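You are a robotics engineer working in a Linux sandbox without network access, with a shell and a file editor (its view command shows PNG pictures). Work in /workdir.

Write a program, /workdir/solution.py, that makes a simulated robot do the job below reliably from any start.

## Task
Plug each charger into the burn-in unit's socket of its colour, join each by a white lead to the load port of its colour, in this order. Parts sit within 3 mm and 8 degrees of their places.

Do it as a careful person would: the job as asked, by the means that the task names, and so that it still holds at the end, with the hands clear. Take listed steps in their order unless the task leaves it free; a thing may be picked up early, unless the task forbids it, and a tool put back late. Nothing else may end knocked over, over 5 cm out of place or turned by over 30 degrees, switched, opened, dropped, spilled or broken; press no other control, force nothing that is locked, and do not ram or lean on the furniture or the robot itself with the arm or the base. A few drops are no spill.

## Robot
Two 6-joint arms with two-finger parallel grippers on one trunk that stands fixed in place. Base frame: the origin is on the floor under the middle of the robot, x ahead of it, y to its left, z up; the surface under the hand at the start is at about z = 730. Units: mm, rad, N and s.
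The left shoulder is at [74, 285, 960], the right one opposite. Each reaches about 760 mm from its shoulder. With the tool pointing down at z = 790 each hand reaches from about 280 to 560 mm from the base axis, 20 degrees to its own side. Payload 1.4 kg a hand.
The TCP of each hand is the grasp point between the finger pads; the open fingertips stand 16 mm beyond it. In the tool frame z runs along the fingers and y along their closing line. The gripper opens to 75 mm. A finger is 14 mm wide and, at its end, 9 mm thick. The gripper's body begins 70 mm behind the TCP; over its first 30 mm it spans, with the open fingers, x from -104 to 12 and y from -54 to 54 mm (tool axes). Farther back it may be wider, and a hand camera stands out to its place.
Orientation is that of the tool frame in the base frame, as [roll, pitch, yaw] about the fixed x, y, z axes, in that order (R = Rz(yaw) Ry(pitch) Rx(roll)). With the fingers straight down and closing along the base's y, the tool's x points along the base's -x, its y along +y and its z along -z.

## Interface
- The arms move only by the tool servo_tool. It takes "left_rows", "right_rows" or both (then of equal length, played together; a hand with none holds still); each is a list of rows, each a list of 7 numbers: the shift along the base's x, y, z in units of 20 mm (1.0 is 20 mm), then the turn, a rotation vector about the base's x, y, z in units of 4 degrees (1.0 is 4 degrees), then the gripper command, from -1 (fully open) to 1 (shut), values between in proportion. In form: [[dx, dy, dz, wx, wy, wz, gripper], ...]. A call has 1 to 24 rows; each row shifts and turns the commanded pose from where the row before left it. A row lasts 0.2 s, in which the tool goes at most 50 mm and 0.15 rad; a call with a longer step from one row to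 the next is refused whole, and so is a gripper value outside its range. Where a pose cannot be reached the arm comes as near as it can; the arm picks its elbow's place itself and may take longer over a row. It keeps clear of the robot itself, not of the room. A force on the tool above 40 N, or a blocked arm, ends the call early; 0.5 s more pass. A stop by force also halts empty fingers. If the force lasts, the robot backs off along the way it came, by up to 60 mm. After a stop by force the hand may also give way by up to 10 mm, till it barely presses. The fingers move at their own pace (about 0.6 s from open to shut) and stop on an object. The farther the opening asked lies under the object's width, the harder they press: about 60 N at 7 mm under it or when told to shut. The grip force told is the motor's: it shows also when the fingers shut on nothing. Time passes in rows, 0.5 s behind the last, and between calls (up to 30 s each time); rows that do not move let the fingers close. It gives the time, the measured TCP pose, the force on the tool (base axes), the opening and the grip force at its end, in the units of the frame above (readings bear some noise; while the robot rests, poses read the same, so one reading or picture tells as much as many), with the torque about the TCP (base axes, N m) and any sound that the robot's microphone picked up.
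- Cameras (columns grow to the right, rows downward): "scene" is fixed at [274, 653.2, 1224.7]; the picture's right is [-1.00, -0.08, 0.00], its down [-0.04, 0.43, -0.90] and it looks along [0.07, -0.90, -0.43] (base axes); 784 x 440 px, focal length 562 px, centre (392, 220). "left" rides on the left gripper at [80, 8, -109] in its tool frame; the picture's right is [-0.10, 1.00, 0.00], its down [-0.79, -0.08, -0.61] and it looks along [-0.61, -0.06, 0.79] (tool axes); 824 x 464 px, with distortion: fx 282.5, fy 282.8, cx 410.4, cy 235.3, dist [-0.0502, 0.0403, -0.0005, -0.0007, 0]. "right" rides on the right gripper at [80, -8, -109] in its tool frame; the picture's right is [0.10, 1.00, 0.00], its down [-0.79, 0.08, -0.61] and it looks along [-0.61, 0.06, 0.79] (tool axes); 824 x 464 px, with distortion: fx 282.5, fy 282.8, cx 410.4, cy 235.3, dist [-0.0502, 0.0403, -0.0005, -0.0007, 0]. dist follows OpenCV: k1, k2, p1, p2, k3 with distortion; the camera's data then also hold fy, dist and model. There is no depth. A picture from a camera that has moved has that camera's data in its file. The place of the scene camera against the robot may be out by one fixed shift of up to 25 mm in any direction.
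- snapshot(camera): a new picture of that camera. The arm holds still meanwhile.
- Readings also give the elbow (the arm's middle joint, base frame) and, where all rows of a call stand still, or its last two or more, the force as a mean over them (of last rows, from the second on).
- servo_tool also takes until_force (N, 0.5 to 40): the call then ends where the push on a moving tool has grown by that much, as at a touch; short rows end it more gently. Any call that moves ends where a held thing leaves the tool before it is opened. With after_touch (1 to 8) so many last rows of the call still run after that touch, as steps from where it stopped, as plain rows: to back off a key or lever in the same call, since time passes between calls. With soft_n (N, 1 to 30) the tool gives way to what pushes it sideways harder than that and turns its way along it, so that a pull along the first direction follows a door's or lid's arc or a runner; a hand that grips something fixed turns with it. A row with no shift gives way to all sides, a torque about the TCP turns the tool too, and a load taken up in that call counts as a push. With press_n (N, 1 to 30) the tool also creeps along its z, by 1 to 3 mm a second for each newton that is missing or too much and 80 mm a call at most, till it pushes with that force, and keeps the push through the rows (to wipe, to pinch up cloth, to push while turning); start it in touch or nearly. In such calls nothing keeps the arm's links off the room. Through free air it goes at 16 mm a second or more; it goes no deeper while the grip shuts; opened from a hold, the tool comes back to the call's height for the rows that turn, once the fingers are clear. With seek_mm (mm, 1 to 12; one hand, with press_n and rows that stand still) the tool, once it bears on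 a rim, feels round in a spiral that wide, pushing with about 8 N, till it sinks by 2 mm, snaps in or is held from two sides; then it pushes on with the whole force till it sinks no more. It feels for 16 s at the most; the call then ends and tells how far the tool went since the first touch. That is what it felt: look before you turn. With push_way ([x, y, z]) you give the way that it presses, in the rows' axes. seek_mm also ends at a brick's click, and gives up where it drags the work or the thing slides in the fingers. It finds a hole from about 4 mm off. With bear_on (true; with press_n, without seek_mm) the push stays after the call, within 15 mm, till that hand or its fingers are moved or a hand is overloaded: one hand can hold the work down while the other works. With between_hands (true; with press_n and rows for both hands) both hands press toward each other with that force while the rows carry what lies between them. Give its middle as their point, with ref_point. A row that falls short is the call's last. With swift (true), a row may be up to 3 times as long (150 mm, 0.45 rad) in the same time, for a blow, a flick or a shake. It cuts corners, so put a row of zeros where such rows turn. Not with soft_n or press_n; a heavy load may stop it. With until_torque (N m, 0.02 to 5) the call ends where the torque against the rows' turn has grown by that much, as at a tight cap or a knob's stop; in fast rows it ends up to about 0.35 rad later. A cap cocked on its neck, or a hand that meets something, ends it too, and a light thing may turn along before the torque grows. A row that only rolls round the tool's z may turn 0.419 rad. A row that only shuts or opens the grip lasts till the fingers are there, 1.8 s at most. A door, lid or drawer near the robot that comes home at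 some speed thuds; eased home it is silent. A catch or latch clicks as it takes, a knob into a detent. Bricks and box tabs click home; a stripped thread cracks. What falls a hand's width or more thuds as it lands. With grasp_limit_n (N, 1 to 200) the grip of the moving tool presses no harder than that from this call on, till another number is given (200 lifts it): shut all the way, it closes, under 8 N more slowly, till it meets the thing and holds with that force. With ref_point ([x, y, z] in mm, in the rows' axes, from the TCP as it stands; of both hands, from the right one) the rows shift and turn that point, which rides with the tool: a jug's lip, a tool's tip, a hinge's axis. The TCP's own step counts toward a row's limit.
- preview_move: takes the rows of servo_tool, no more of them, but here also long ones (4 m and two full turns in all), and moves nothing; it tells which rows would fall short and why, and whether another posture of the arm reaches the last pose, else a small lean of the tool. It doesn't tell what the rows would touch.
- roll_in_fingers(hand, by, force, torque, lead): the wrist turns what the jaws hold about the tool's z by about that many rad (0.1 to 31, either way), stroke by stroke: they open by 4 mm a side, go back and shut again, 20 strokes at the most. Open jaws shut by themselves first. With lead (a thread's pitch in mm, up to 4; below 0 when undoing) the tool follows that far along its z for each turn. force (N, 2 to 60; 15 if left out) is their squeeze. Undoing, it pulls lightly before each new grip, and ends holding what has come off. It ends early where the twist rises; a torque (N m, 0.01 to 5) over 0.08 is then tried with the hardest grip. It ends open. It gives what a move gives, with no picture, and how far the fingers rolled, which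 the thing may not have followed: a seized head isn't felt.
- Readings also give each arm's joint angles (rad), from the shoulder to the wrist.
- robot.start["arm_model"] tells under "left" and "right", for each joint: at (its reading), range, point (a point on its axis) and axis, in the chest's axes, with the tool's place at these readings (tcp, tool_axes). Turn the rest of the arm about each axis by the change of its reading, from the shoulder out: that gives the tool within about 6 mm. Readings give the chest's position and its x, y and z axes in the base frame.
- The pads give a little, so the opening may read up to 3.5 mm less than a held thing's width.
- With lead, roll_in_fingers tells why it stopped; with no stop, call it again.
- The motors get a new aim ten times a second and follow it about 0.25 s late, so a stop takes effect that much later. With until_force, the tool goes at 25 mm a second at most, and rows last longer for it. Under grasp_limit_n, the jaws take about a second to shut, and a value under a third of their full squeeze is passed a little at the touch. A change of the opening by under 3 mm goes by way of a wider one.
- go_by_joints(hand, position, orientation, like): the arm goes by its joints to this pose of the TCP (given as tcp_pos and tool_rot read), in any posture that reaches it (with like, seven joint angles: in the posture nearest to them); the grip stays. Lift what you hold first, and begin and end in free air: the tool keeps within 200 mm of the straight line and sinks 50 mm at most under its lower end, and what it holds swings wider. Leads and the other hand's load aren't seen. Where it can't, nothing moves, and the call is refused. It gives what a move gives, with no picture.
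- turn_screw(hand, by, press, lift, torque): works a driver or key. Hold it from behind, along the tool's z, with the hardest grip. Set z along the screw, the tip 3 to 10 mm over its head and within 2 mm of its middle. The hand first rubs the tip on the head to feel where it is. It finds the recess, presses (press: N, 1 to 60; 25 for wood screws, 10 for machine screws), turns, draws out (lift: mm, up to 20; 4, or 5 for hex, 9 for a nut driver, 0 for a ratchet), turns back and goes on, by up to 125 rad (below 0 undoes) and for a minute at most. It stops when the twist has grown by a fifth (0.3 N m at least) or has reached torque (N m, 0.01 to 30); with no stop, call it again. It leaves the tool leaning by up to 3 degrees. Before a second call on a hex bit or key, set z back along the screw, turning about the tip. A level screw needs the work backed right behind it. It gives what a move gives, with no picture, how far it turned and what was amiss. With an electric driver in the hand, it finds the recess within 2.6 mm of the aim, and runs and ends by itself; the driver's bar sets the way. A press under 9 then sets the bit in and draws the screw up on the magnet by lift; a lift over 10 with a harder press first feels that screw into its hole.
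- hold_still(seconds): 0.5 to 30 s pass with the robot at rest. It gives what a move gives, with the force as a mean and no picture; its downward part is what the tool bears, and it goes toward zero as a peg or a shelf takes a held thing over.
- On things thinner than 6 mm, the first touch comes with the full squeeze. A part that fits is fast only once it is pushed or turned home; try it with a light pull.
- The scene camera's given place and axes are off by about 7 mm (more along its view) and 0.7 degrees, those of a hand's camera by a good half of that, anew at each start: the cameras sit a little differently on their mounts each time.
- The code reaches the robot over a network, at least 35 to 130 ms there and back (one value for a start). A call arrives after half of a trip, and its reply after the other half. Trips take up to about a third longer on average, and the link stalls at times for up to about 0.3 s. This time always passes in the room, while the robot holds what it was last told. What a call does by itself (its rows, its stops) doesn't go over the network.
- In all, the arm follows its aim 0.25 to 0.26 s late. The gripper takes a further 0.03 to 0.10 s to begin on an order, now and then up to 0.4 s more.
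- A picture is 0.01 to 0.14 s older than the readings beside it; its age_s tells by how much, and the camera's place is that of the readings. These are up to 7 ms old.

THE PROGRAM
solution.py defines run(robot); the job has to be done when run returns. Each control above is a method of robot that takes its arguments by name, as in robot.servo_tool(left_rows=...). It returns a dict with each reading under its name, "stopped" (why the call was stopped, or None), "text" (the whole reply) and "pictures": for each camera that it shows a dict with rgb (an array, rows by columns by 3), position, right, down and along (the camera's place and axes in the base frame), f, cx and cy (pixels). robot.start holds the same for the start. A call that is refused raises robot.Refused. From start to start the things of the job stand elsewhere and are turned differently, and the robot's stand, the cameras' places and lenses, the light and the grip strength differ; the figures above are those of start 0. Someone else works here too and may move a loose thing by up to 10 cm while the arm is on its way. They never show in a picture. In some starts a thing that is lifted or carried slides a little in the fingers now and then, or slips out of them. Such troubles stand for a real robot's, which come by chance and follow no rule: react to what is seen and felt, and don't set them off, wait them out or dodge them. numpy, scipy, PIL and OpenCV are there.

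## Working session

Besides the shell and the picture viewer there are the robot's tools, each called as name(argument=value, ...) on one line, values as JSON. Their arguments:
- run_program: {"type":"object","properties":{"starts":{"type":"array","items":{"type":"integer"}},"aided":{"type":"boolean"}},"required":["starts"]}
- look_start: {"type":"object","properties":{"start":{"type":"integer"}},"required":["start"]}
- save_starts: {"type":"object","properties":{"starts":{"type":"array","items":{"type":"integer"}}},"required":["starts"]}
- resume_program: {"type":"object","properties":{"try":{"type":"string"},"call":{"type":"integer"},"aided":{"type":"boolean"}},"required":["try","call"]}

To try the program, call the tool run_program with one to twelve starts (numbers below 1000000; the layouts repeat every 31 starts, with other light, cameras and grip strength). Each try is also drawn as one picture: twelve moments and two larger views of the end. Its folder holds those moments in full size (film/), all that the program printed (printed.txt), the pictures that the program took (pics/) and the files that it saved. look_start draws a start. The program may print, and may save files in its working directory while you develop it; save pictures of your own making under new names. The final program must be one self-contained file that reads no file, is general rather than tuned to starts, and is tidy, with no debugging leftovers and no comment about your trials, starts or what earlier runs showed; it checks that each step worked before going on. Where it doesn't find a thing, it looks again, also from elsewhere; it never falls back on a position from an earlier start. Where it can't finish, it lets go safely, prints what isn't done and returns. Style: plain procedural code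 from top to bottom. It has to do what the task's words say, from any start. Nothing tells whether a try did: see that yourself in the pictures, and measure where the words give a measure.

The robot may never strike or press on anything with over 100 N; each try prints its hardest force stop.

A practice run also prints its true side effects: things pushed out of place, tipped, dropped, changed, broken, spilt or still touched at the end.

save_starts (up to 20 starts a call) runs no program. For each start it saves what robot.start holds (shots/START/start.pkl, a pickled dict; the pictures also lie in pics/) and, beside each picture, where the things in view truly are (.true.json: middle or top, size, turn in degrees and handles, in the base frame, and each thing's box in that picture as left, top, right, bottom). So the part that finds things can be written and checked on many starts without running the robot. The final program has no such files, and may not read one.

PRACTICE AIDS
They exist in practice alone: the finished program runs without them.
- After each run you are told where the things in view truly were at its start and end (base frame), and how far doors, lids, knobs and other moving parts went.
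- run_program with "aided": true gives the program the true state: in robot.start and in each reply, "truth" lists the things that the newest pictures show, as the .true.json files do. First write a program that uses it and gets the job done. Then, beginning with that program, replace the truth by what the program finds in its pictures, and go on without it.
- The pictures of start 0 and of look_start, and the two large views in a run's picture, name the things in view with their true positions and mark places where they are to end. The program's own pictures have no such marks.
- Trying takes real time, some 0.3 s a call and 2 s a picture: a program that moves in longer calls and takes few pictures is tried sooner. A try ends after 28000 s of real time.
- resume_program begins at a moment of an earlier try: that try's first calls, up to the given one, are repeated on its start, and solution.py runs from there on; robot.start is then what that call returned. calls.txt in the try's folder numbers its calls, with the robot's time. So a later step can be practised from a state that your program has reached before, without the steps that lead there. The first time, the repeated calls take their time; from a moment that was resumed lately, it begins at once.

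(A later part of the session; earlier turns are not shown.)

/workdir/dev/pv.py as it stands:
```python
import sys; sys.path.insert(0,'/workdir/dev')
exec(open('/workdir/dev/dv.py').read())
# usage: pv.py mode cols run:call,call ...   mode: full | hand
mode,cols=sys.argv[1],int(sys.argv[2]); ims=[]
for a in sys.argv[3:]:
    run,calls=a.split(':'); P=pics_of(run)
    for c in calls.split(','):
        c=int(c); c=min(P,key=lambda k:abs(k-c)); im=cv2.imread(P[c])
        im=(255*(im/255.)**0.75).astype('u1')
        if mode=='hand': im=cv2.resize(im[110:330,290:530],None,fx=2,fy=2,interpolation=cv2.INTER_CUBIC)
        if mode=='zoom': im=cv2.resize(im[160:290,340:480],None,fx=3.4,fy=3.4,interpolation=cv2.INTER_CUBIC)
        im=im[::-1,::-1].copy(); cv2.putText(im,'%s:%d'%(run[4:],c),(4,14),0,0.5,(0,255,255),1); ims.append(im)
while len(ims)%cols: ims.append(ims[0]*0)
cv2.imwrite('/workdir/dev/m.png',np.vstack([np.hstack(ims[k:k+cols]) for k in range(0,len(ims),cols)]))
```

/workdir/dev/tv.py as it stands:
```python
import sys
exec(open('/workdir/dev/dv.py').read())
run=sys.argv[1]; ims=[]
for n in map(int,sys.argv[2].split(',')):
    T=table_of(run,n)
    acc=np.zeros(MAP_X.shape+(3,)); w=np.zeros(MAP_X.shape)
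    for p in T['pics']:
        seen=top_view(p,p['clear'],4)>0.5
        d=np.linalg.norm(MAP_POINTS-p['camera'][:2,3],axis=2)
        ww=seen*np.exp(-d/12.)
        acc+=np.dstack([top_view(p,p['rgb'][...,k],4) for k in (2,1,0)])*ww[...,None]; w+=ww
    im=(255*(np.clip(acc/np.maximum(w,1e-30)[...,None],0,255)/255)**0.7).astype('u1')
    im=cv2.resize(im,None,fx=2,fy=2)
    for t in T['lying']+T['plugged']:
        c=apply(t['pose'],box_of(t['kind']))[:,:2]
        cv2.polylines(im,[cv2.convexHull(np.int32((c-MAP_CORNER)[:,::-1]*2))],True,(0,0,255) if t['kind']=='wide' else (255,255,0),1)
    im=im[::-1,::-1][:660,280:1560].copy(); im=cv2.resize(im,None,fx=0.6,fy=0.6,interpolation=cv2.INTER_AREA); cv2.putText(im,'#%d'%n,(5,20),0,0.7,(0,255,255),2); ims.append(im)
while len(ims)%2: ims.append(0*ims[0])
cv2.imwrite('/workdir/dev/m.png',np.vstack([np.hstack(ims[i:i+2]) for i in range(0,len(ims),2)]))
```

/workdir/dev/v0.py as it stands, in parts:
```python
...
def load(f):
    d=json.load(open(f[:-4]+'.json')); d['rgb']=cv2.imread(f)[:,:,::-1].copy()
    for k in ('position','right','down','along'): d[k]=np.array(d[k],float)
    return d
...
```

```bash
cd /workdir; grep -n "table\|costs\|MISSING" runs/020_start31/out.txt | cut -c1-250 | sed -n 8,40p; echo; grep -n "table\|costs\|MISSING" runs/020_start19/out.txt | cut -c1-250 | tail -22
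```

```text
104:  table #8 ye(-60,169,1)96 or(-75,83,0)99 wi(-93,256,-5)92 na(-99,214,-4)74 wi(-179,132,19)96 na(-163,93,19)93 wi(-156,-24,-8)100 na(-163,-65,-9)100 wi(-164,-106,8)99 na(-159,-148,11)96 wi(-167,-210,-25)99 na(-184,-249,-25)95
127:  table #9 ye(-60,168,0)97 wi(-95,256,-6)85 na(-99,214,-4)84 wi(-179,131,20)98 na(-164,93,20)97 wi(-157,-24,-8)98 na(-163,-65,-8)98 wi(-165,-106,8)92 na(-159,-147,11)98 wi(-166,-210,-25)99 na(-184,-248,-25)92
148:  table #10 wi(-95,256,-5)87 na(-99,214,-5)77 wi(-179,132,20)98 na(-164,92,20)89 wi(-156,-24,-8)83 na(-163,-65,-9)96 wi(-164,-106,9)99 na(-159,-148,11)95 wi(-167,-210,-25)92 na(-184,-248,-25)84
164:  table #11 wi(-94,256,-4)83 na(-99,214,-5)78 wi(-179,131,20)98 na(-164,92,20)87 wi(-156,-24,-9)97 na(-162,-65,-9)98 wi(-160,-107,31)98 na(-138,-143,34)98 na(-158,-293,-57)94
165:  costs [[2.8, 7.4, 20.0, 20.0, 20.0], [6.3, 3.1, 20.0, 20.0, 20.0], [20.0, 20.0, 20.0, 2.5, 20.0], [20.0, 20.0, 2.6, 20.0, 20.0], [20.0, 20.0, 20.0, 20.0, 2.6]]
180:  table #12 wi(-94,255,-5)86 na(-99,214,-5)82 wi(-179,132,20)100 na(-164,92,21)75 wi(-156,-24,-9)91 na(-162,-65,-9)98 wi(-163,-107,49)85 na(-145,-170,77)89
195:  table #13 wi(-94,256,-4)83 na(-99,214,-5)84 wi(-179,132,19)98 na(-164,93,20)83 wi(-156,-23,-9)96 na(-163,-65,-9)95 na(-133,-175,64)62
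196:  costs [[4.5, 20.0, 20.0, 20.0], [20.0, 20.0, 2.3, 20.0], [20.0, 2.7, 20.0, 20.0], [20.0, 20.0, 20.0, 2.5]]
208:  table #14 wi(-95,256,-4)84 na(-99,214,-4)84 wi(-179,131,19)93 na(-164,92,20)76 na(-151,14,-37)81 wi(-163,-18,-10)83 na(-164,-64,-15)94
209:  costs [[20.0, 20.0, 20.0, 20.0], [20.0, 3.6, 2.6, 20.0], [20.0, 20.0, 20.0, 2.6], [2.7, 6.8, 6.0, 20.0]]
230:MISSING purple wide
232:MISSING pink narrow
234:MISSING pink wide
240:  table #15 wi(-94,256,-5)91 na(-99,213,-4)82 wi(-179,132,19)98 na(-164,93,20)100 wi(-159,16,37)88 na(-269,9,84)67 wi(-162,-19,-7)92 na(-164,-65,-13)98 na(-208,-83,102)55
247:  table #16 wi(-94,256,-5)88 na(-99,213,-5)78 wi(-180,131,20)97 na(-163,94,20)97 wi(-159,15,37)90 na(-269,7,84)69 wi(-161,-19,-7)95 na(-164,-65,-13)98 na(-208,-83,102)55
262:  table #17 na(-69,373,-148)55 wi(-94,256,-5)91 na(-99,214,-5)78 wi(-180,131,20)95 na(-164,92,20)96 wi(-159,15,36)86 na(-269,9,84)68 wi(-161,-19,-8)92 na(-164,-65,-13)99
279:  table #18 wi(-95,256,-6)91 na(-99,213,-5)73 wi(-179,132,20)100 na(-165,93,20)96 na(-287,14,69)97 na(-163,-56,20)90 na(-209,-84,93)65 wi(-115,-91,-7)95 wi(-265,-96,-1)85 wi(-134,-119,-45)85
294:  table #19 wi(-93,256,-5)93 na(-99,214,-5)83 wi(-179,131,20)98 na(-163,93,19)96 na(-287,13,69)98 na(-162,-56,20)90 na(-209,-84,93)64 wi(-115,-91,-7)97 wi(-265,-96,0)87 wi(-135,-120,-45)86
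310:  table #20 wi(-95,256,-5)89 na(-99,213,-5)81 wi(-179,131,20)98 na(-163,93,20)100 na(-287,13,69)95 na(-162,-56,20)89 na(-209,-83,93)62 wi(-115,-90,-6)90 wi(-265,-96,-1)79 wi(-134,-120,-44)86
330:  table #21 wi(-95,256,-4)89 na(-99,214,-5)75 wi(-180,131,20)97 na(-165,93,20)97 na(-287,14,69)98 na(-162,-55,19)92 wi(-115,-89,-11)90 wi(-265,-97,-2)93 wi(-141,-116,-44)80 na(-125,-152,24)80
347:  table #22 wi(-95,255,-5)91 na(-99,214,-4)82 wi(-179,132,20)98 na(-162,93,19)96 na(-287,14,69)96 na(-162,-55,20)90 wi(-115,-89,-10)91 wi(-265,-97,-1)93 wi(-140,-117,-43)86 na(-127,-151,27)60
361:  table #23 wi(-94,256,-5)87 na(-99,214,-5)79 wi(-179,132,20)98 na(-164,92,20)83 na(-287,13,70)99 na(-161,-56,19)92 wi(-114,-90,-11)91 wi(-265,-97,-1)93 wi(-139,-118,-40)71 na(-127,-149,29)62
382:  table #24 wi(-94,256,-5)85 na(-99,214,-4)78 wi(-179,132,20)97 na(-164,93,21)82 na(-287,13,69)96 na(-161,-56,18)94 wi(-113,-90,-10)87 wi(-265,-97,-1)90 wi(-139,-118,-40)71 na(-130,-148,31)59
407:  table #25 wi(-95,256,-4)87 na(-99,214,-5)82 wi(-178,132,20)96 na(-163,93,20)97 na(-287,13,70)95 na(-162,-56,19)97 wi(-112,-89,-9)90 wi(-265,-97,-2)91 wi(-142,-116,-44)81 na(-131,-147,30)66
433:  table #26 wi(-95,256,-5)92 na(-99,214,-3)74 wi(-179,131,20)100 na(-164,93,20)98 na(-287,13,69)95 na(-162,-56,19)98 wi(-112,-89,-8)91 wi(-265,-97,-2)92 wi(-140,-117,-43)80 na(-131,-147,32)75
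459:  table #27 wi(-94,256,-5)90 na(-99,214,-4)83 wi(-180,132,20)98 na(-163,93,20)94 na(-287,14,69)97 na(-162,-56,19)100 wi(-111,-90,-7)92 wi(-265,-97,-2)94 wi(-140,-116,-43)87 na(-130,-147,31)83
476:  table #28 wi(-95,256,-6)91 na(-99,214,-5)74 wi(-179,131,20)98 na(-163,93,20)96 na(-287,13,69)98 na(-127,-43,42)75 na(-160,-56,17)90 wi(-111,-91,-4)82 wi(-265,-97,-2)91 wi(-141,-116,-44)88
502:  table #29 wi(-95,256,-5)89 na(-99,214,-3)80 wi(-180,132,20)94 na(-164,93,20)97 na(-287,14,69)97 na(-129,-44,47)87 na(-161,-56,17)93 wi(-111,-91,-8)83 wi(-265,-97,-2)93 wi(-141,-116,-46)86
519:  table #30 wi(-94,256,-4)89 na(-99,213,-6)77 wi(-179,131,21)91 na(-165,93,20)95 na(-287,13,69)99 wi(-119,-1,0)98 na(-180,-65,-156)73 wi(-265,-97,-1)94 wi(-129,-103,-16)85
536:  table #31 wi(-95,256,-5)91 na(-99,214,-4)78 na(-202,184,-163)61 wi(-180,131,17)97 na(-164,93,16)95 na(-287,13,69)93 wi(-122,0,-20)93 na(-119,-14,5)82 wi(-267,-98,-1)61
545:  table #32 wi(-94,256,-5)94 na(-98,214,-5)79 wi(-178,133,17)93 na(-163,93,17)95 na(-287,13,70)98 wi(-121,0,-20)94 na(-118,-14,5)83 wi(-267,-98,-1)85
549:  table #33 wi(-94,256,-5)87 na(-99,214,-5)80 wi(-179,132,17)98 na(-164,92,18)77 na(-287,13,70)95 wi(-121,0,-20)94 na(-118,-14,4)70 wi(-267,-99,-1)76 wi(-162,-101,-5)63
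559:  table #34 wi(-95,256,-4)89 na(-98,214,-5)77 wi(-179,132,17)98 na(-164,93,17)90 na(-287,13,71)97 wi(-121,0,-20)94 na(-118,-14,5)86 wi(-316,-113,149)91 na(-245,-118,106)94

296:  table #18 wi(-112,228,-35)80 na(-136,192,-36)87
308:  table #19 wi(-86,207,0)69
328:  table #20 na(-69,199,6)90
329:  costs [[3.9]]
343:  table #21 na(-61,195,6)86
344:  costs [[4.0]]
356:MISSING yellow wide
366:MISSING yellow charger
367:  table #22 na(-14,236,8)60 na(-55,198,7)88
377:  table #23 na(-55,199,6)93
379:  table #24 wi(-24,224,2)62 na(-54,200,4)89
391:  table #25 na(-55,199,5)91
409:  table #26 na(-54,201,5)84
429:MISSING yellow charger
438:  table #27 wi(-23,219,2)68 na(-55,200,5)86
448:  table #28 wi(-23,220,4)63 na(-55,200,7)88
450:  table #29 na(-55,200,5)86
462:  table #30 na(-54,201,5)89
483:  table #31 na(-53,201,7)78
496:MISSING yellow charger
505:  table #32 na(-13,238,9)58 wi(-22,221,3)55
515:  table #33 na(-14,236,6)58 na(-96,204,-162)58
```

```bash
cd /workdir; python dev/tv.py 020_start31 10,11,12,13,14,15; sed -n 178,240p runs/020_start31/out.txt | cut -c1-230
```

```text
  seated? narrow U0.88 4.4 q0.81 [-0.3 -0.2 -0.1 -0.1  0.5 -0.5]
332 t=736 SURVEY ['U1.00 2.3', 'U1.00 1.1']
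  table #12 wi(-94,255,-5)86 na(-99,214,-5)82 wi(-179,132,20)100 na(-164,92,21)75 wi(-156,-24,-9)91 na(-162,-65,-9)98 wi(-163,-107,49)85 na(-145,-170,77)89
  seated? wide U1.00 2.3 q0.00 [ 0. -0. -0. -0.  0.  0.]
PLUG IN wide None [-163.  -107.2   49.1] to -104 right overlap 0 attempt 0
335  pick U0.97 0.7 q0.84 [-163.2 -106.9    4.1   49.3] roll 0 off [ 2.7 -2.3 64.6  0.2  0.3 -0.4] F [0.5 0.5 0.5] wi[399, -229, 735] y49.0 t90
337  pick U0.92 1.2 q0.94 [-163.3 -106.8    4.5   49.4] roll 0 off [-1.1 -0.3 14.2 -0.1  0.3  0. ] F [0.6 0.  0.9] wi[399, -229, 735] y49.0 t90
338    STOP right stopped in row 16 (right hand): the force on the tool changed by as much as was asked; the commanded pose now lies on the row's line, as far along as the tool got [-4.7 -0.7  6.6]
339  pick U0.90 1.7 q0.67 [-163.2 -106.9    4.4   50.4] roll 0 off [-0.3 -0.5  1.1 -0.  -0.5 -0.8] F [-4.7 -0.7  6.6] wi[399, -229, 735] y49.0 t90
  straddled [ 0.3  0.5 -1.1  0.5]
  gripped 15.8
343  in hand q1.00 U0.99 2.5 [ 0.3 -1.1  0.5] -> [ 0.2 -0.1 -1.   0.   0.3  0. ] 15.8 wi[458, -215, 776] y1.0 t70 [41.6 20. ]
345   tip U0.97 2.2 [-6.7  0.7  0.3 -0.3 -0.3 -1.2] F [-2.2 -0.9  1.4] wi[497, -215, 758] y0.0 t90 snap
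347   tip U0.98 2.9 [ 3.   0.4  0.4  0.  -0.7 -1.1] F [-7.  -0.9 -0.3] wi[506, -216, 758] y0.0 t90 
349   tip U0.98 1.8 [ 8.2  0.3  0.4  0.  -1.3 -1. ] F [-10.5  -1.2  -1.6] wi[511, -216, 758] y0.0 t90 snap
  seated? wide U1.00 5.0 q0.93 [ 0.1  0.7 -0.1  0.1  1.1 -0.4]
358 t=796 SURVEY ['U1.00 1.4', 'U1.00 1.1']
  table #13 wi(-94,256,-4)83 na(-99,214,-5)84 wi(-179,132,19)98 na(-164,93,20)83 wi(-156,-23,-9)96 na(-163,-65,-9)95 na(-133,-175,64)62
  costs [[4.5, 20.0, 20.0, 20.0], [20.0, 20.0, 2.3, 20.0], [20.0, 2.7, 20.0, 20.0], [20.0, 20.0, 20.0, 2.5]]
  seated? narrow U1.00 1.4 q0.07 [-2.3 -0.2  0.  -0.   0.1  0.1]
PLUG IN narrow None [-133.7 -175.5   64.2] to -152 right overlap 4 attempt 0
SET ASIDE right narrow None [-133.7 -175.5   64.2] [-120. -158.    0.] [-33.   0. 180.] 0
363  pick U0.97 2.9 q0.95 [-136.6 -173.7    5.4   65.9] roll 19 off [  6.6  20.6  63.2 -19.   -0.7  -2.3] F [ 0.4 -0.3  0.1] 
365  pick U0.93 2.0 q0.95 [-136.6 -173.9    6.5   65.9] roll 20 off [  0.9   2.7  12.2 -19.6   0.2  -0.5] F [-0.2  0.1  0.5] 
366    STOP right stopped in row 20 (right hand): the force on the tool changed by as much as was asked; the commanded pose now lies on the row's line, as far along as the tool got [0.  1.3 4.9]
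367  pick U0.96 1.1 q0.93 [-135.2 -174.6    6.7   66. ] roll 13 off [ -0.4   1.3   0.  -13.7  -0.6   0.7] F [0.  1.3 4.9] 
  straddled [ 0.4 -1.3 -0.4  0. ]
  gripped 4.2
373    STOP right stopped in row 15 (right hand): the force on the tool changed by as much as was asked; the commanded pose now lies on the row's line, as far along as the tool got [ 1.2 -0.6  4.1]
380 t=858 SURVEY ['U1.00 3.8', 'U1.00 3.1']
  table #14 wi(-95,256,-4)84 na(-99,214,-4)84 wi(-179,131,19)93 na(-164,92,20)76 na(-151,14,-37)81 wi(-163,-18,-10)83 na(-164,-64,-15)94
  costs [[20.0, 20.0, 20.0, 20.0], [20.0, 3.6, 2.6, 20.0], [20.0, 20.0, 20.0, 2.6], [2.7, 6.8, 6.0, 20.0]]
  seated? narrow U1.00 3.8 q0.15 [-0.3 -0.1 -0.  -0.  -0.1  0.1]
PLUG IN narrow None [-151.5   14.8  -37.8] to -152 right overlap 0 attempt 1
383  pick U0.98 0.6 q0.26 [-155.5    9.2   12.3  -33.5] roll 0 off [-0.   6.  58.5 -0.7  0.2 -3.3] F [ 0.9 -0.1  1.3] wi[401, -104, 739] y37.0 t78
385  pick U0.95 0.6 q0.40 [-155.6    9.4    5.2  -32.4] roll -10 off [-1.1  3.2 15.2 10.2 -7.5 -4.9] F [-1.1 -0.5  3.9] wi[401, -104, 738] y38.0 t77
386    STOP right stopped in row 4 (right hand): the force on the tool changed by as much as was asked; the commanded pose now lies on the row's line, as far along as the tool got [-1.7  2.4  4.4]
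387  pick U0.92 1.7 q0.42 [-155.2   10.     4.8  -30.6] roll -7 off [-0.7  3.1 14.9  6.7 -8.3 -6.6] F [-1.7  2.4  4.4] wi[401, -104, 738] y38.0 t78
389  pick U0.95 0.5 q0.33 [-155.2    9.9    4.8  -32.2] roll -10 off [-0.5  1.7 13.3  9.8 -5.7 -5.4] F [-0.2  0.5 -0.4] wi[401, -104, 737] y36.0 t85
390    STOP right stopped in row 10 (right hand): the force on the tool changed by as much as was asked; the commanded pose now lies on the row's line, as far along as the tool got [0.2 2.3 3.2]
391  pick U0.95 0.9 q0.24 [-153.4   12.3    3.2  -36.4] roll -20 off [-0.8 -0.9 12.2 20.3 -5.  -1. ] F [0.2 2.3 3.2] wi[400, -104, 735] y36.0 t90
393  pick U0.95 1.4 q0.24 [-156.7    8.     4.6  -35.3] roll 12 off [  0.4  10.9   9.9 -11.9   0.1  -2.3] F [ 0.4  0.9 -1.9] wi[400, -104, 736] y35.0 t86
394    STOP right stopped in row 9 (right hand): the force on the tool changed by as much as was asked; the commanded pose now lies on the row's line, as far along as the tool got [-2.1  1.8  2.3]
395  pick U0.92 1.5 q0.11 [-152.9   12.9    6.5  -36.4] roll 0 off [-0.2  2.3  8.2  0.1  0.1 -1.5] F [-2.1  1.8  2.3] wi[400, -104, 735] y35.0 t90
397  pick U0.94 1.2 q0.39 [-155.1   10.1    7.5  -31. ] roll -89 off [ -0.5   9.8  -6.9 -90.2  -3.9   1.4] F [ 0.2  0.3 -1.8] wi[401, -103, 736] y35.0 t86
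398    STOP right stopped in row 10 (right hand): the force on the tool changed by as much as was asked; the commanded pose now lies on the row's line, as far along as the tool got [-0.2 -1.3  1.9]
399  pick U0.96 1.7 q0.36 [-155.7    9.3    7.1  -28. ] roll -78 off [-0.2 -6.4  8.7 78.9 -2.1 -3.6] F [-0.2 -1.3  1.9] wi[401, -103, 736] y35.0 t90
401  pick U0.94 1.2 q0.29 [-155.5    9.5    6.8  -27. ] roll -82 off [-0.3 -7.6  7.7 82.8 -2.5 -4. ] F [ 1.   1.2 -1.7] wi[401, -103, 736] y35.0 t88
402    STOP right stopped in row 13 (right hand): the force on the tool changed by as much as was asked; the commanded pose now lies on the row's line, as far along as the tool got [-2.7 -1.   1.4]
403  pick U0.93 1.3 q0.45 [-156.     8.9    5.   -35.6] roll 10 off [ -0.4   9.2   8.3 -11.   -4.7  -2.2] F [-2.7 -1.   1.4] wi[401, -103, 735] y35.0 t90
414 t=927 SURVEY ['U0.99 2.0', 'U0.99 2.5', 'U1.00 1.5', 'U1.00 2.7', 'U0.98 2.9']
  seated? wide U0.99 2.0 q0.03 [-0.   0.1  0.  -0.   0.  -0. ]
MISSING purple wide
  seated? narrow U0.99 2.0 q0.34 [ 0.3 -0.2  0.1  0.   0.3  0.3]
MISSING pink narrow
  seated? wide U0.99 2.0 q0.04 [-0.  0. -0. -0.  0.  0.]
MISSING pink wide
  seated? charger U0.99 2.0 q0.97 [-0.1 -0.1 -0.1  0.2  0.7  0.6]
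  seated? charger U0.99 2.0 q0.99 [-0.5  0.1 -0.   0.2  0.5  0. ]
  seated? charger U0.99 2.0 q0.95 [-0.1  0.3 -0.1 -0.   1.4 -0.4]
  seated? charger U0.99 2.0 q0.98 [-0.1  0.3 -0.  -0.   0.2 -0. ]
  seated? charger U0.99 2.0 q0.97 [-0.5  0.4  0.   0.   1.4 -1.5]
  table #15 wi(-94,256,-5)91 na(-99,213,-4)82 wi(-179,132,19)98 na(-164,93,20)100 wi(-159,16,37)88 na(-269,9,84)67 wi(-162,-19,-7)92 na(-164,-65,-13)98 na(-208,-83,102)55
```

View /workdir/dev/m.png

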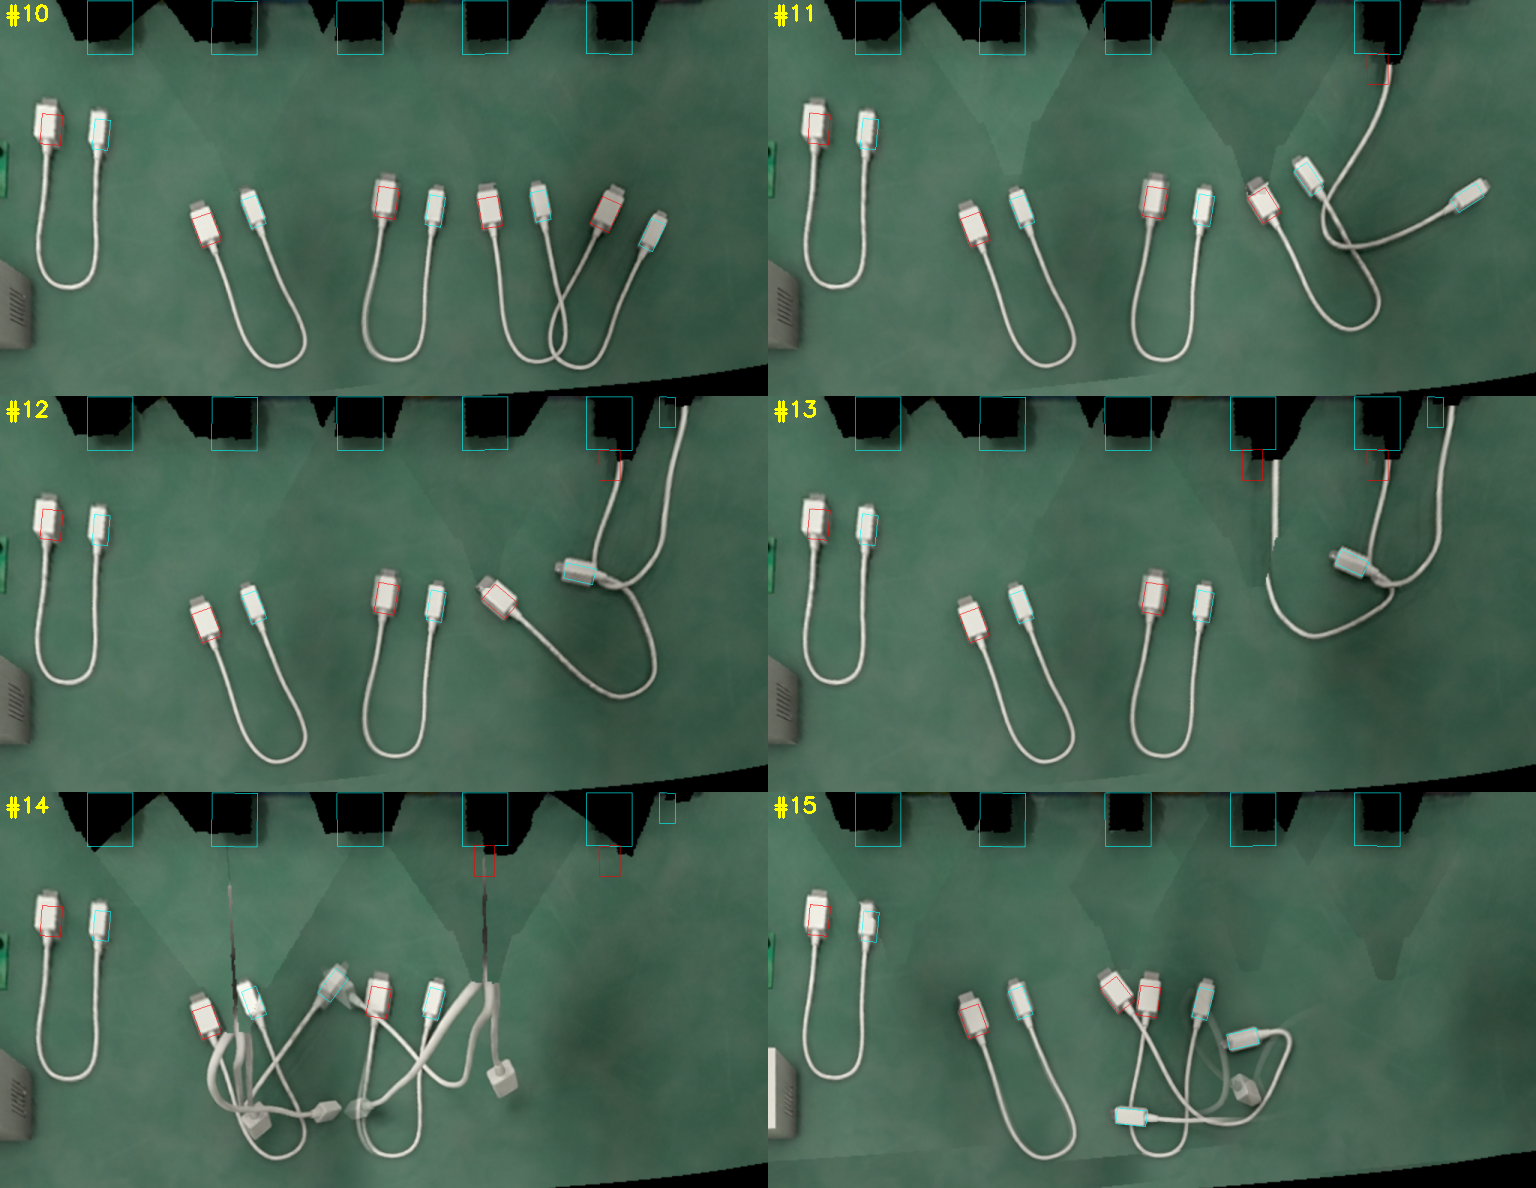

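```bash
cd /workdir; python dev/pv.py full 2 020_start31:363,367,371,377,379,383; sed -n 360,382p runs/020_start31/calls.txt | cut -c1-200; python - <<'E'
import pickle,numpy as np
np.set_printoptions(precision=1,suppress=True)
st,log=pickle.load(open('/workdir/runs/020_start31/log.pkl','rb'))
for i in range(365,381):
    n,k,r=log[i-1]
    if n=='servo_tool': print(i,n,np.array(r['right_tcp_pos']),np.degrees(r['right_tool_rot']),r['right_grip_width'],r['right_contact_force'],r.get('heard'),r['stopped'])
E
```

```text
360 820.5 s preview_move
361 820.8 s preview_move
362 824.4 s servo_tool
363 824.5 s snapshot
364 828.0 s servo_tool
365 828.0 s snapshot
366 834.6 s servo_tool
367 834.6 s snapshot
368 836.8 s servo_tool
369 838.6 s servo_tool
370 842.4 s servo_tool
371 842.5 s snapshot
372 844.6 s servo_tool
373 848.2 s servo_tool
374 849.4 s servo_tool
375 851.4 s servo_tool
376 852.8 s servo_tool
377 856.0 s servo_tool
378 856.1 s snapshot
379 858.9 s servo_tool
380 858.9 s snapshot
381 879.9 s preview_move
382 883.2 s servo_tool
366 servo_tool [ 418.4 -319.9  747.7] [-177.5    0.6 -115.3] 25.2 [0.0, 1.3, 4.9] None stopped in row 20 (right hand): the force on the tool changed by as much as was asked; the commanded pose now lies on the row's line, as far along as the tool got
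368 servo_tool [ 421.5 -322.   748.5] [-176.5    0.1 -115.2] 4.2 [1.3, -0.7, 2.4] None None
369 servo_tool [ 418.  -322.1  776. ] [-177.1   -0.1 -115.3] 4.0 [0.4, -0.3, -1.0] None None
370 servo_tool [ 425.6 -273.4  787.3] [-179.     5.   179.1] 4.0 [0.1, -1.7, -0.1] None None
372 servo_tool [ 422.7 -271.9  759.3] [-179.     3.5  177.5] 4.0 [3.7, -1.6, 1.5] None None
373 servo_tool [ 426.  -269.7  747.8] [-178.9    4.   177.9] 4.0 [1.2, -0.6, 4.1] None stopped in row 15 (right hand): the force on the tool changed by as much as was asked; the commanded pose now lies on the row's line, as far along as the tool got
374 servo_tool [ 426.1 -267.7  748. ] [-179.4    4.1  177.9] 17.0 [2.4, 0.1, 3.4] None None
375 servo_tool [ 418.7 -271.4  780.3] [-178.6    6.9  178.1] 17.3 [5.0, -2.0, -1.5] None None
376 servo_tool [ 427.7 -271.8  824. ] [-178.2    9.2  178.3] 17.3 [5.7, -2.8, -3.3] None None
377 servo_tool [273.7  -7.3 897.6] [176.5   5.5 177.9] 3.4 [-1.3, -2.0, -1.2] pop, pop, pop None
379 servo_tool [ 301.3 -215.7  895.2] [179.1  10.7 176. ] 3.4 [1.4, 1.3, 0.3] None None
```

View /workdir/dev/m.png

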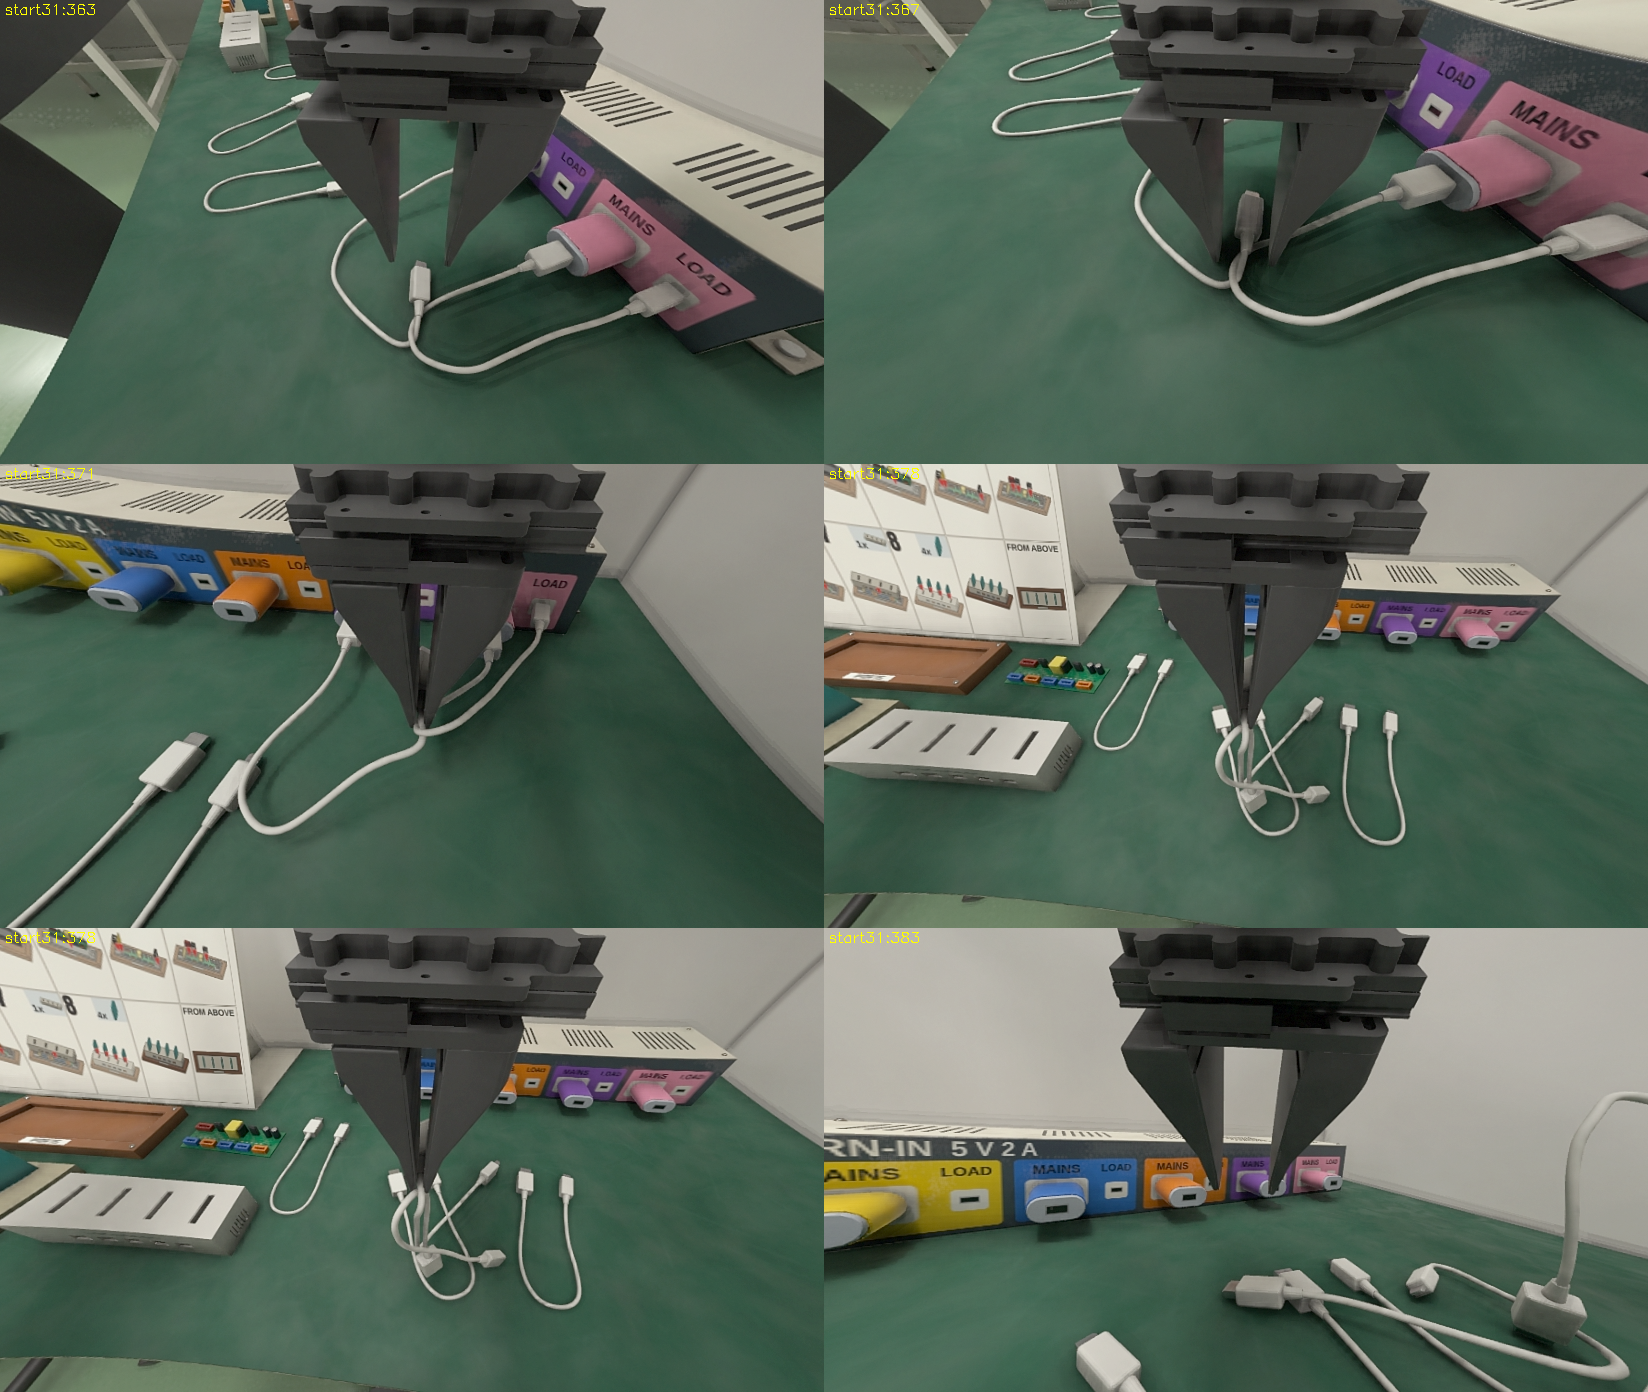

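```bash
cd /workdir; python dev/tv.py 020_start19 18,19,20,21,22,25; sed -n 296,392p runs/020_start19/out.txt | cut -c1-200
```

```text
  table #18 wi(-112,228,-35)80 na(-136,192,-36)87
  seated? wide U0.96 9.8 q0.00 [-0.  0. -0. -0.  0. -0.]
PLUG IN wide None [-112.1  228.2  -35.4] to 208 left overlap 12 attempt 0
SET ASIDE left wide None [-112.1  228.2  -35.4] [-92. 204.   0.] [-18.5   0.  160. ] 0
520  pick U1.00 2.3 q0.98 [-112.6  227.8    5.3  -35.1] roll 0 off [ 0.2  1.9 70.3  0.2  0.2  0.2] F [-0.3  1.1  0.7] wi[446, 123, 735] y-35.0 t90
522  pick U0.89 1.2 q0.99 [-112.3  227.7    4.9  -35.4] roll 0 off [ 0.1  2.  17.   0.2 -0.   0.4] F [0.4 0.  1.8] wi[446, 123, 735] y-35.0 t90
523    STOP left stopped in row 15 (left hand): the force on the tool changed by as much as was asked; the commanded pose now lies on the row's line, as far along as the tool got [-2.6  0.9  0.5]
524  pick U0.90 1.9 q0.90 [-112.7  227.4    4.3  -35.2] roll 0 off [-1.3 -0.3  2.9  0.1 -0.2 -0.2] F [-2.6  0.9  0.5] wi[446, 123, 735] y-35.0 t90
  straddled [ 1.3  0.3 -2.9  0.1]
  gripped 15.7
530    STOP left stopped in row 19 (left hand): the force on the tool changed by as much as was asked; the commanded pose now lies on the row's line, as far along as the tool got [-1.   0.1  3.8]
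538 t=1307 SURVEY ['U0.98 5.5', 'U0.98 5.9']
  table #19 wi(-86,207,0)69
  seated? wide U0.98 5.5 q0.00 [ 0.  0. -0. -0. -0. -0.]
PLUG IN wide None [-86.1 207.4   0.8] to 208 left overlap 0 attempt 1
542  pick U0.97 2.1 q0.90 [-86.4 204.2   4.6   0.2] roll 0 off [-0.2  0.7 67.6  0.   0.9 -1. ] F [-0.1  1.4  1.4] wi[469, 92, 735] y0.0 t90
544  pick U0.93 2.7 q0.77 [-86.6 204.2   4.5  -0.4] roll 0 off [-1.5  1.4 16.9  0.1  0.2  1.2] F [-0.2  0.   0.9] wi[469, 92, 735] y0.0 t90
545    STOP left stopped in row 15 (left hand): the force on the tool changed by as much as was asked; the commanded pose now lies on the row's line, as far along as the tool got [-1.1 -0.2  4.7]
546  pick U0.88 1.4 q0.70 [-86.6 204.3   5.   -0.4] roll 0 off [ 2.5 -0.1  1.9 -0.2 -0.7  0.5] F [-1.1 -0.2  4.7] wi[469, 92, 735] y0.0 t90
548  pick U0.92 2.0 q0.76 [-86.8 204.2   4.9  -0.3] roll 0 off [-0.5  0.3 13.4  0.1 -0.4  0.2] F [ 0.1 -0.4 -1.5] wi[469, 92, 735] y0.0 t90
549    STOP left stopped in row 19 (left hand): the force on the tool changed by as much as was asked; the commanded pose now lies on the row's line, as far along as the tool got [-3.9  1.6  1.4]
550  pick U0.88 0.9 q0.72 [-86.8 204.4   4.8  -0.4] roll 0 off [-1.9 -0.2  1.8  0.1  0.5 -0.1] F [-3.9  1.6  1.4] wi[469, 92, 735] y0.0 t90
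  straddled [ 1.9  0.2 -1.8 -0.5]
  gripped 15.4
554  in hand q0.96 U0.97 1.4 [ 1.9 -1.8 -0.5] -> [ 1.6 -0.1 -2.  -0.  -1.   0. ] 15.4 wi[461, 95, 779] y0.0 t71 [43.1 18.8]
556   tip U0.95 2.4 [-6.3 -2.1 -1.  -0.9 -0.3  0.1] F [-2.5  1.1  1. ] ye[556, 96, 757] y-1.0 t90 snap
558   tip U0.97 2.6 [ 1.9  0.6  1.4 -0.7 -1.   0.3] F [-9.5  0.9  1.6] ye[556, 96, 757] y-1.0 t90 
560   tip U0.97 0.5 [ 3.2  0.2  0.9 -0.7 -1.1  0.4] F [-7.   1.  -2.8] ye[556, 96, 758] y0.0 t88 
562   tip U0.95 1.4 [ 6.4 -0.3  0.5 -0.7 -1.3  0.2] F [-12.8   1.5  -0.7] ye[556, 96, 758] y0.0 t88 
564   tip U0.97 0.4 [10.3 -0.2  0.5 -0.9 -1.4  0.3] F [-12.2   0.   -1.2] ye[556, 96, 758] y0.0 t88 snap
  seated? wide U0.98 6.6 q0.94 [ 0.4 -0.2  0.1  0.1  2.1  0.2]
574 t=1384 SURVEY ['U0.99 6.3', 'U0.95 5.9']
  table #20 na(-69,199,6)90
  costs [[3.9]]
  seated? narrow U0.99 6.3 q0.12 [ 0.  0.  0. -0. -0.  0.]
PLUG IN narrow None [-69.  199.5   6.7] to 159 left overlap 4 attempt 0
SET ASIDE right narrow None [-69.  199.5   6.7] [-134.  142.    0.] [-43.3   0.  140. ] 0
580  pick U0.92 13.0 q0.85 [-69.  197.8   3.7   8.3] roll 0 off [-3.5  0.1 59.2 -0.7 -0.3 -0.5] F [-0.3 -0.3  0.7] na[484, 83, 735] y9.0 t90
582  pick U0.75 0.4 q0.88 [-69.  197.3   4.6   9.2] roll 0 off [-0.1 -1.6 14.4 -0.4 -0.5 -1.6] F [-1.  -0.5  1. ] na[486, 83, 735] y10.0 t90
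583    STOP right stopped in row 19 (right hand): the force on the tool changed by as much as was asked; the commanded pose now lies on the row's line, as far along as the tool got [0.5 1.6 3.5]
584  pick U0.76 0.9 q0.50 [-68.9 197.    4.8   8.9] roll 0 off [ 4.1  1.4  2.4  0.7 -0.8 -0.5] F [0.5 1.6 3.5] na[488, 83, 735] y10.0 t90
586  pick U0.79 1.3 q0.74 [-69.  196.8   4.9   8.9] roll 0 off [-2.2  0.6 10.9  0.2  0.5  0.7] F [1.1 2.  0.3] na[488, 83, 735] y10.0 t90
587    STOP right stopped in row 24 (right hand): the force on the tool changed by as much as was asked; the commanded pose now lies on the row's line, as far along as the tool got [0.3 0.2 2.8]
588  pick U0.75 1.7 q0.62 [-69.  196.8   4.9   9.5] roll 0 off [ 1.1  1.2  2.5  0.3  0.1 -0.1] F [0.3 0.2 2.8] na[488, 83, 735] y10.0 t90
  straddled [-1.1 -1.2 -2.5 -0.1]
  gripped 0.7
596 t=1445 SURVEY ['U0.98 9.3', 'U0.98 4.8']
  table #21 na(-61,195,6)86
  costs [[4.0]]
  seated? narrow U0.98 9.3 q0.12 [ 0. -0. -0.  0.  0. -0.]
PLUG IN narrow None [-61.1 195.6   6.5] to 159 left overlap 13 attempt 1
SET ASIDE left narrow None [-61.1 195.6   6.5] [-148.  134.    0.] [-43.3   0.  140. ] 0
602  pick U0.97 1.2 q0.96 [-61.  193.8   3.2   7.4] roll 0 off [-3.2 -0.4 69.8  0.2 -0.1 -1.8] F [ 0.3 -0.2  1.4] na[493, 80, 735] y7.0 t90
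604  pick U0.90 0.8 q0.76 [-61.1 194.    3.8   7.1] roll 0 off [-2.4  0.4 12.8  0.   0.3  0.6] F [0.1 0.9 1.9] na[493, 80, 735] y7.0 t90
605    STOP left stopped in row 11 (left hand): the force on the tool changed by as much as was asked; the commanded pose now lies on the row's line, as far along as the tool got [-4.5  1.6  3.1]
606  pick U0.95 0.6 q0.56 [-61.1 193.9   3.9   6.9] roll 0 off [ 1.1  1.   4.5 -0.2 -0.1  1.1] F [-4.5  1.6  3.1] na[493, 80, 735] y7.0 t90
  straddled [-1.1 -1.  -4.5  0.1]
  gripped 0.0
621 t=1500 SURVEY ['U0.95 5.0', 'U0.97 5.5', 'U0.96 3.2', 'U0.93 3.7', 'U0.96 9.3']
  seated? wide U0.95 5.0 q0.26 [-3.4 -1.1 -0.2 -0.1 -0.5  1.1]
MISSING yellow wide
  seated? narrow U0.95 5.0 q0.79 [-0.  -0.5  0.1  0.   0.3  0.7]
  seated? wide U0.95 5.0 q0.92 [ 0.2 -0.5  0.1  0.   0.9 -0. ]
  seated? narrow U0.95 5.0 q0.83 [ 0.5 -0.3  0.2  0.   0.6  0.4]
  seated? wide U0.95 5.0 q0.78 [ 0.7 -0.4  0.1  0.   0.5  0.1]
  seated? narrow U0.95 5.0 q0.78 [-0.4 -0.6  0.1  0.   0.9  0.6]
  seated? wide U0.95 5.0 q0.76 [ 1.1 -0.6  0.2 -0.   0.8  0.4]
  seated? narrow U0.95 5.0 q0.84 [-0.2  0.1 -0.   0.  -0.1 -0. ]
  seated? wide U0.95 5.0 q0.79 [ 2.4 -0.2  0.3 -0.1  1.1  0.2]
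  seated? charger U0.95 5.0 q0.43 [ 2.4 -0.3  0.2 -0.   2.7  0.6]
MISSING yellow charger
  table #22 na(-14,236,8)60 na(-55,198,7)88
631 t=1553 SURVEY ['U0.91 9.7', 'U0.93 9.2', 'U0.83 6.0', 'U0.79 1.7', 'U0.80 8.2']
  seated? narrow U0.91 9.7 q0.77 [-1.  -0.1 -0.1  0.  -0.  -0.1]
  seated? wide U0.91 9.7 q0.78 [ 0.5  0.3  0.1  0.   1.  -0.2]
  seated? narrow U0.91 9.7 q0.69 [-0.4 -0.1 -0.   0.   0.4  0.6]
  seated? wide U0.91 9.7 q0.77 [ 0.3 -0.3  0.1 -0.1  0.4  0.6]
  seated? narrow U0.91 9.7 q0.86 [-0.4 -0.5  0.1  0.   0.3  0.6]
  seated? wide U0.91 9.7 q0.79 [ 0.1 -0.2  0.  -0.   0.8 -0.1]
  seated? narrow U0.91 9.7 q0.80 [-0.4 -0.4  0.1  0.   1.   0.8]
  seated? wide U0.91 9.7 q0.78 [ 2.7 -0.5  0.5 -0.1  1.7  0.4]
  table #23 na(-55,199,6)93
635 t=1590 SURVEY ['U0.92 9.9', 'U0.78 10.6']
  table #24 wi(-24,224,2)62 na(-54,200,4)89
  seated? charger U0.92 9.9 q0.58 [ 1.7  0.4  0.2  0.   2.8 -1.2]
  seated? charger U0.86 2.7 q0.54 [-0.9 -0.1 -0.   0.  -1.2 -0.4]
  PUSH AGAIN -0.9290012645027843
649   tip U0.81 4.5 [15.2  1.   0.1  0.1 -0.5 -0.1] F [-12.9   1.3  -0.5] ye[556, 96, 756] y0.0 t92 
651   tip U0.81 1.1 [15.2  1.   0.1  0.2 -0.7 -0.1] F [-17.9   2.1   1. ] ye[556, 96, 756] y0.0 t92 
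653   tip U0.80 1.8 [15.1  1.1  0.2  0.2 -1.  -0.1] F [-20.5   2.2  -0.6] ye[556, 96, 756] y0.0 t92 
655   tip U0.77 0.3 [15.2  1.   0.1  0.2 -0.8 -0.1] F [-22.2   2.2   1.8] ye[556, 96, 756] y0.0 t92 
657   tip U0.80 0.5 [14.9  1.1  0.2  0.2 -1.  -0. ] F [-23.4   3.5   1. ] ye[556, 96, 756] y0.0 t92 
  seated? charger U0.84 8.1 q0.52 [-1.1  0.2  0.1  0.1 -1.4  0.2]
STATE s1 call 661
667 t=1668 SURVEY ['U0.95 8.8', 'U0.97 9.3']
  table #25 na(-55,199,5)91
  seated? narrow U0.95 8.8 q0.09 [-0.  -0.1 -0.  -0.  -0.   0. ]
```

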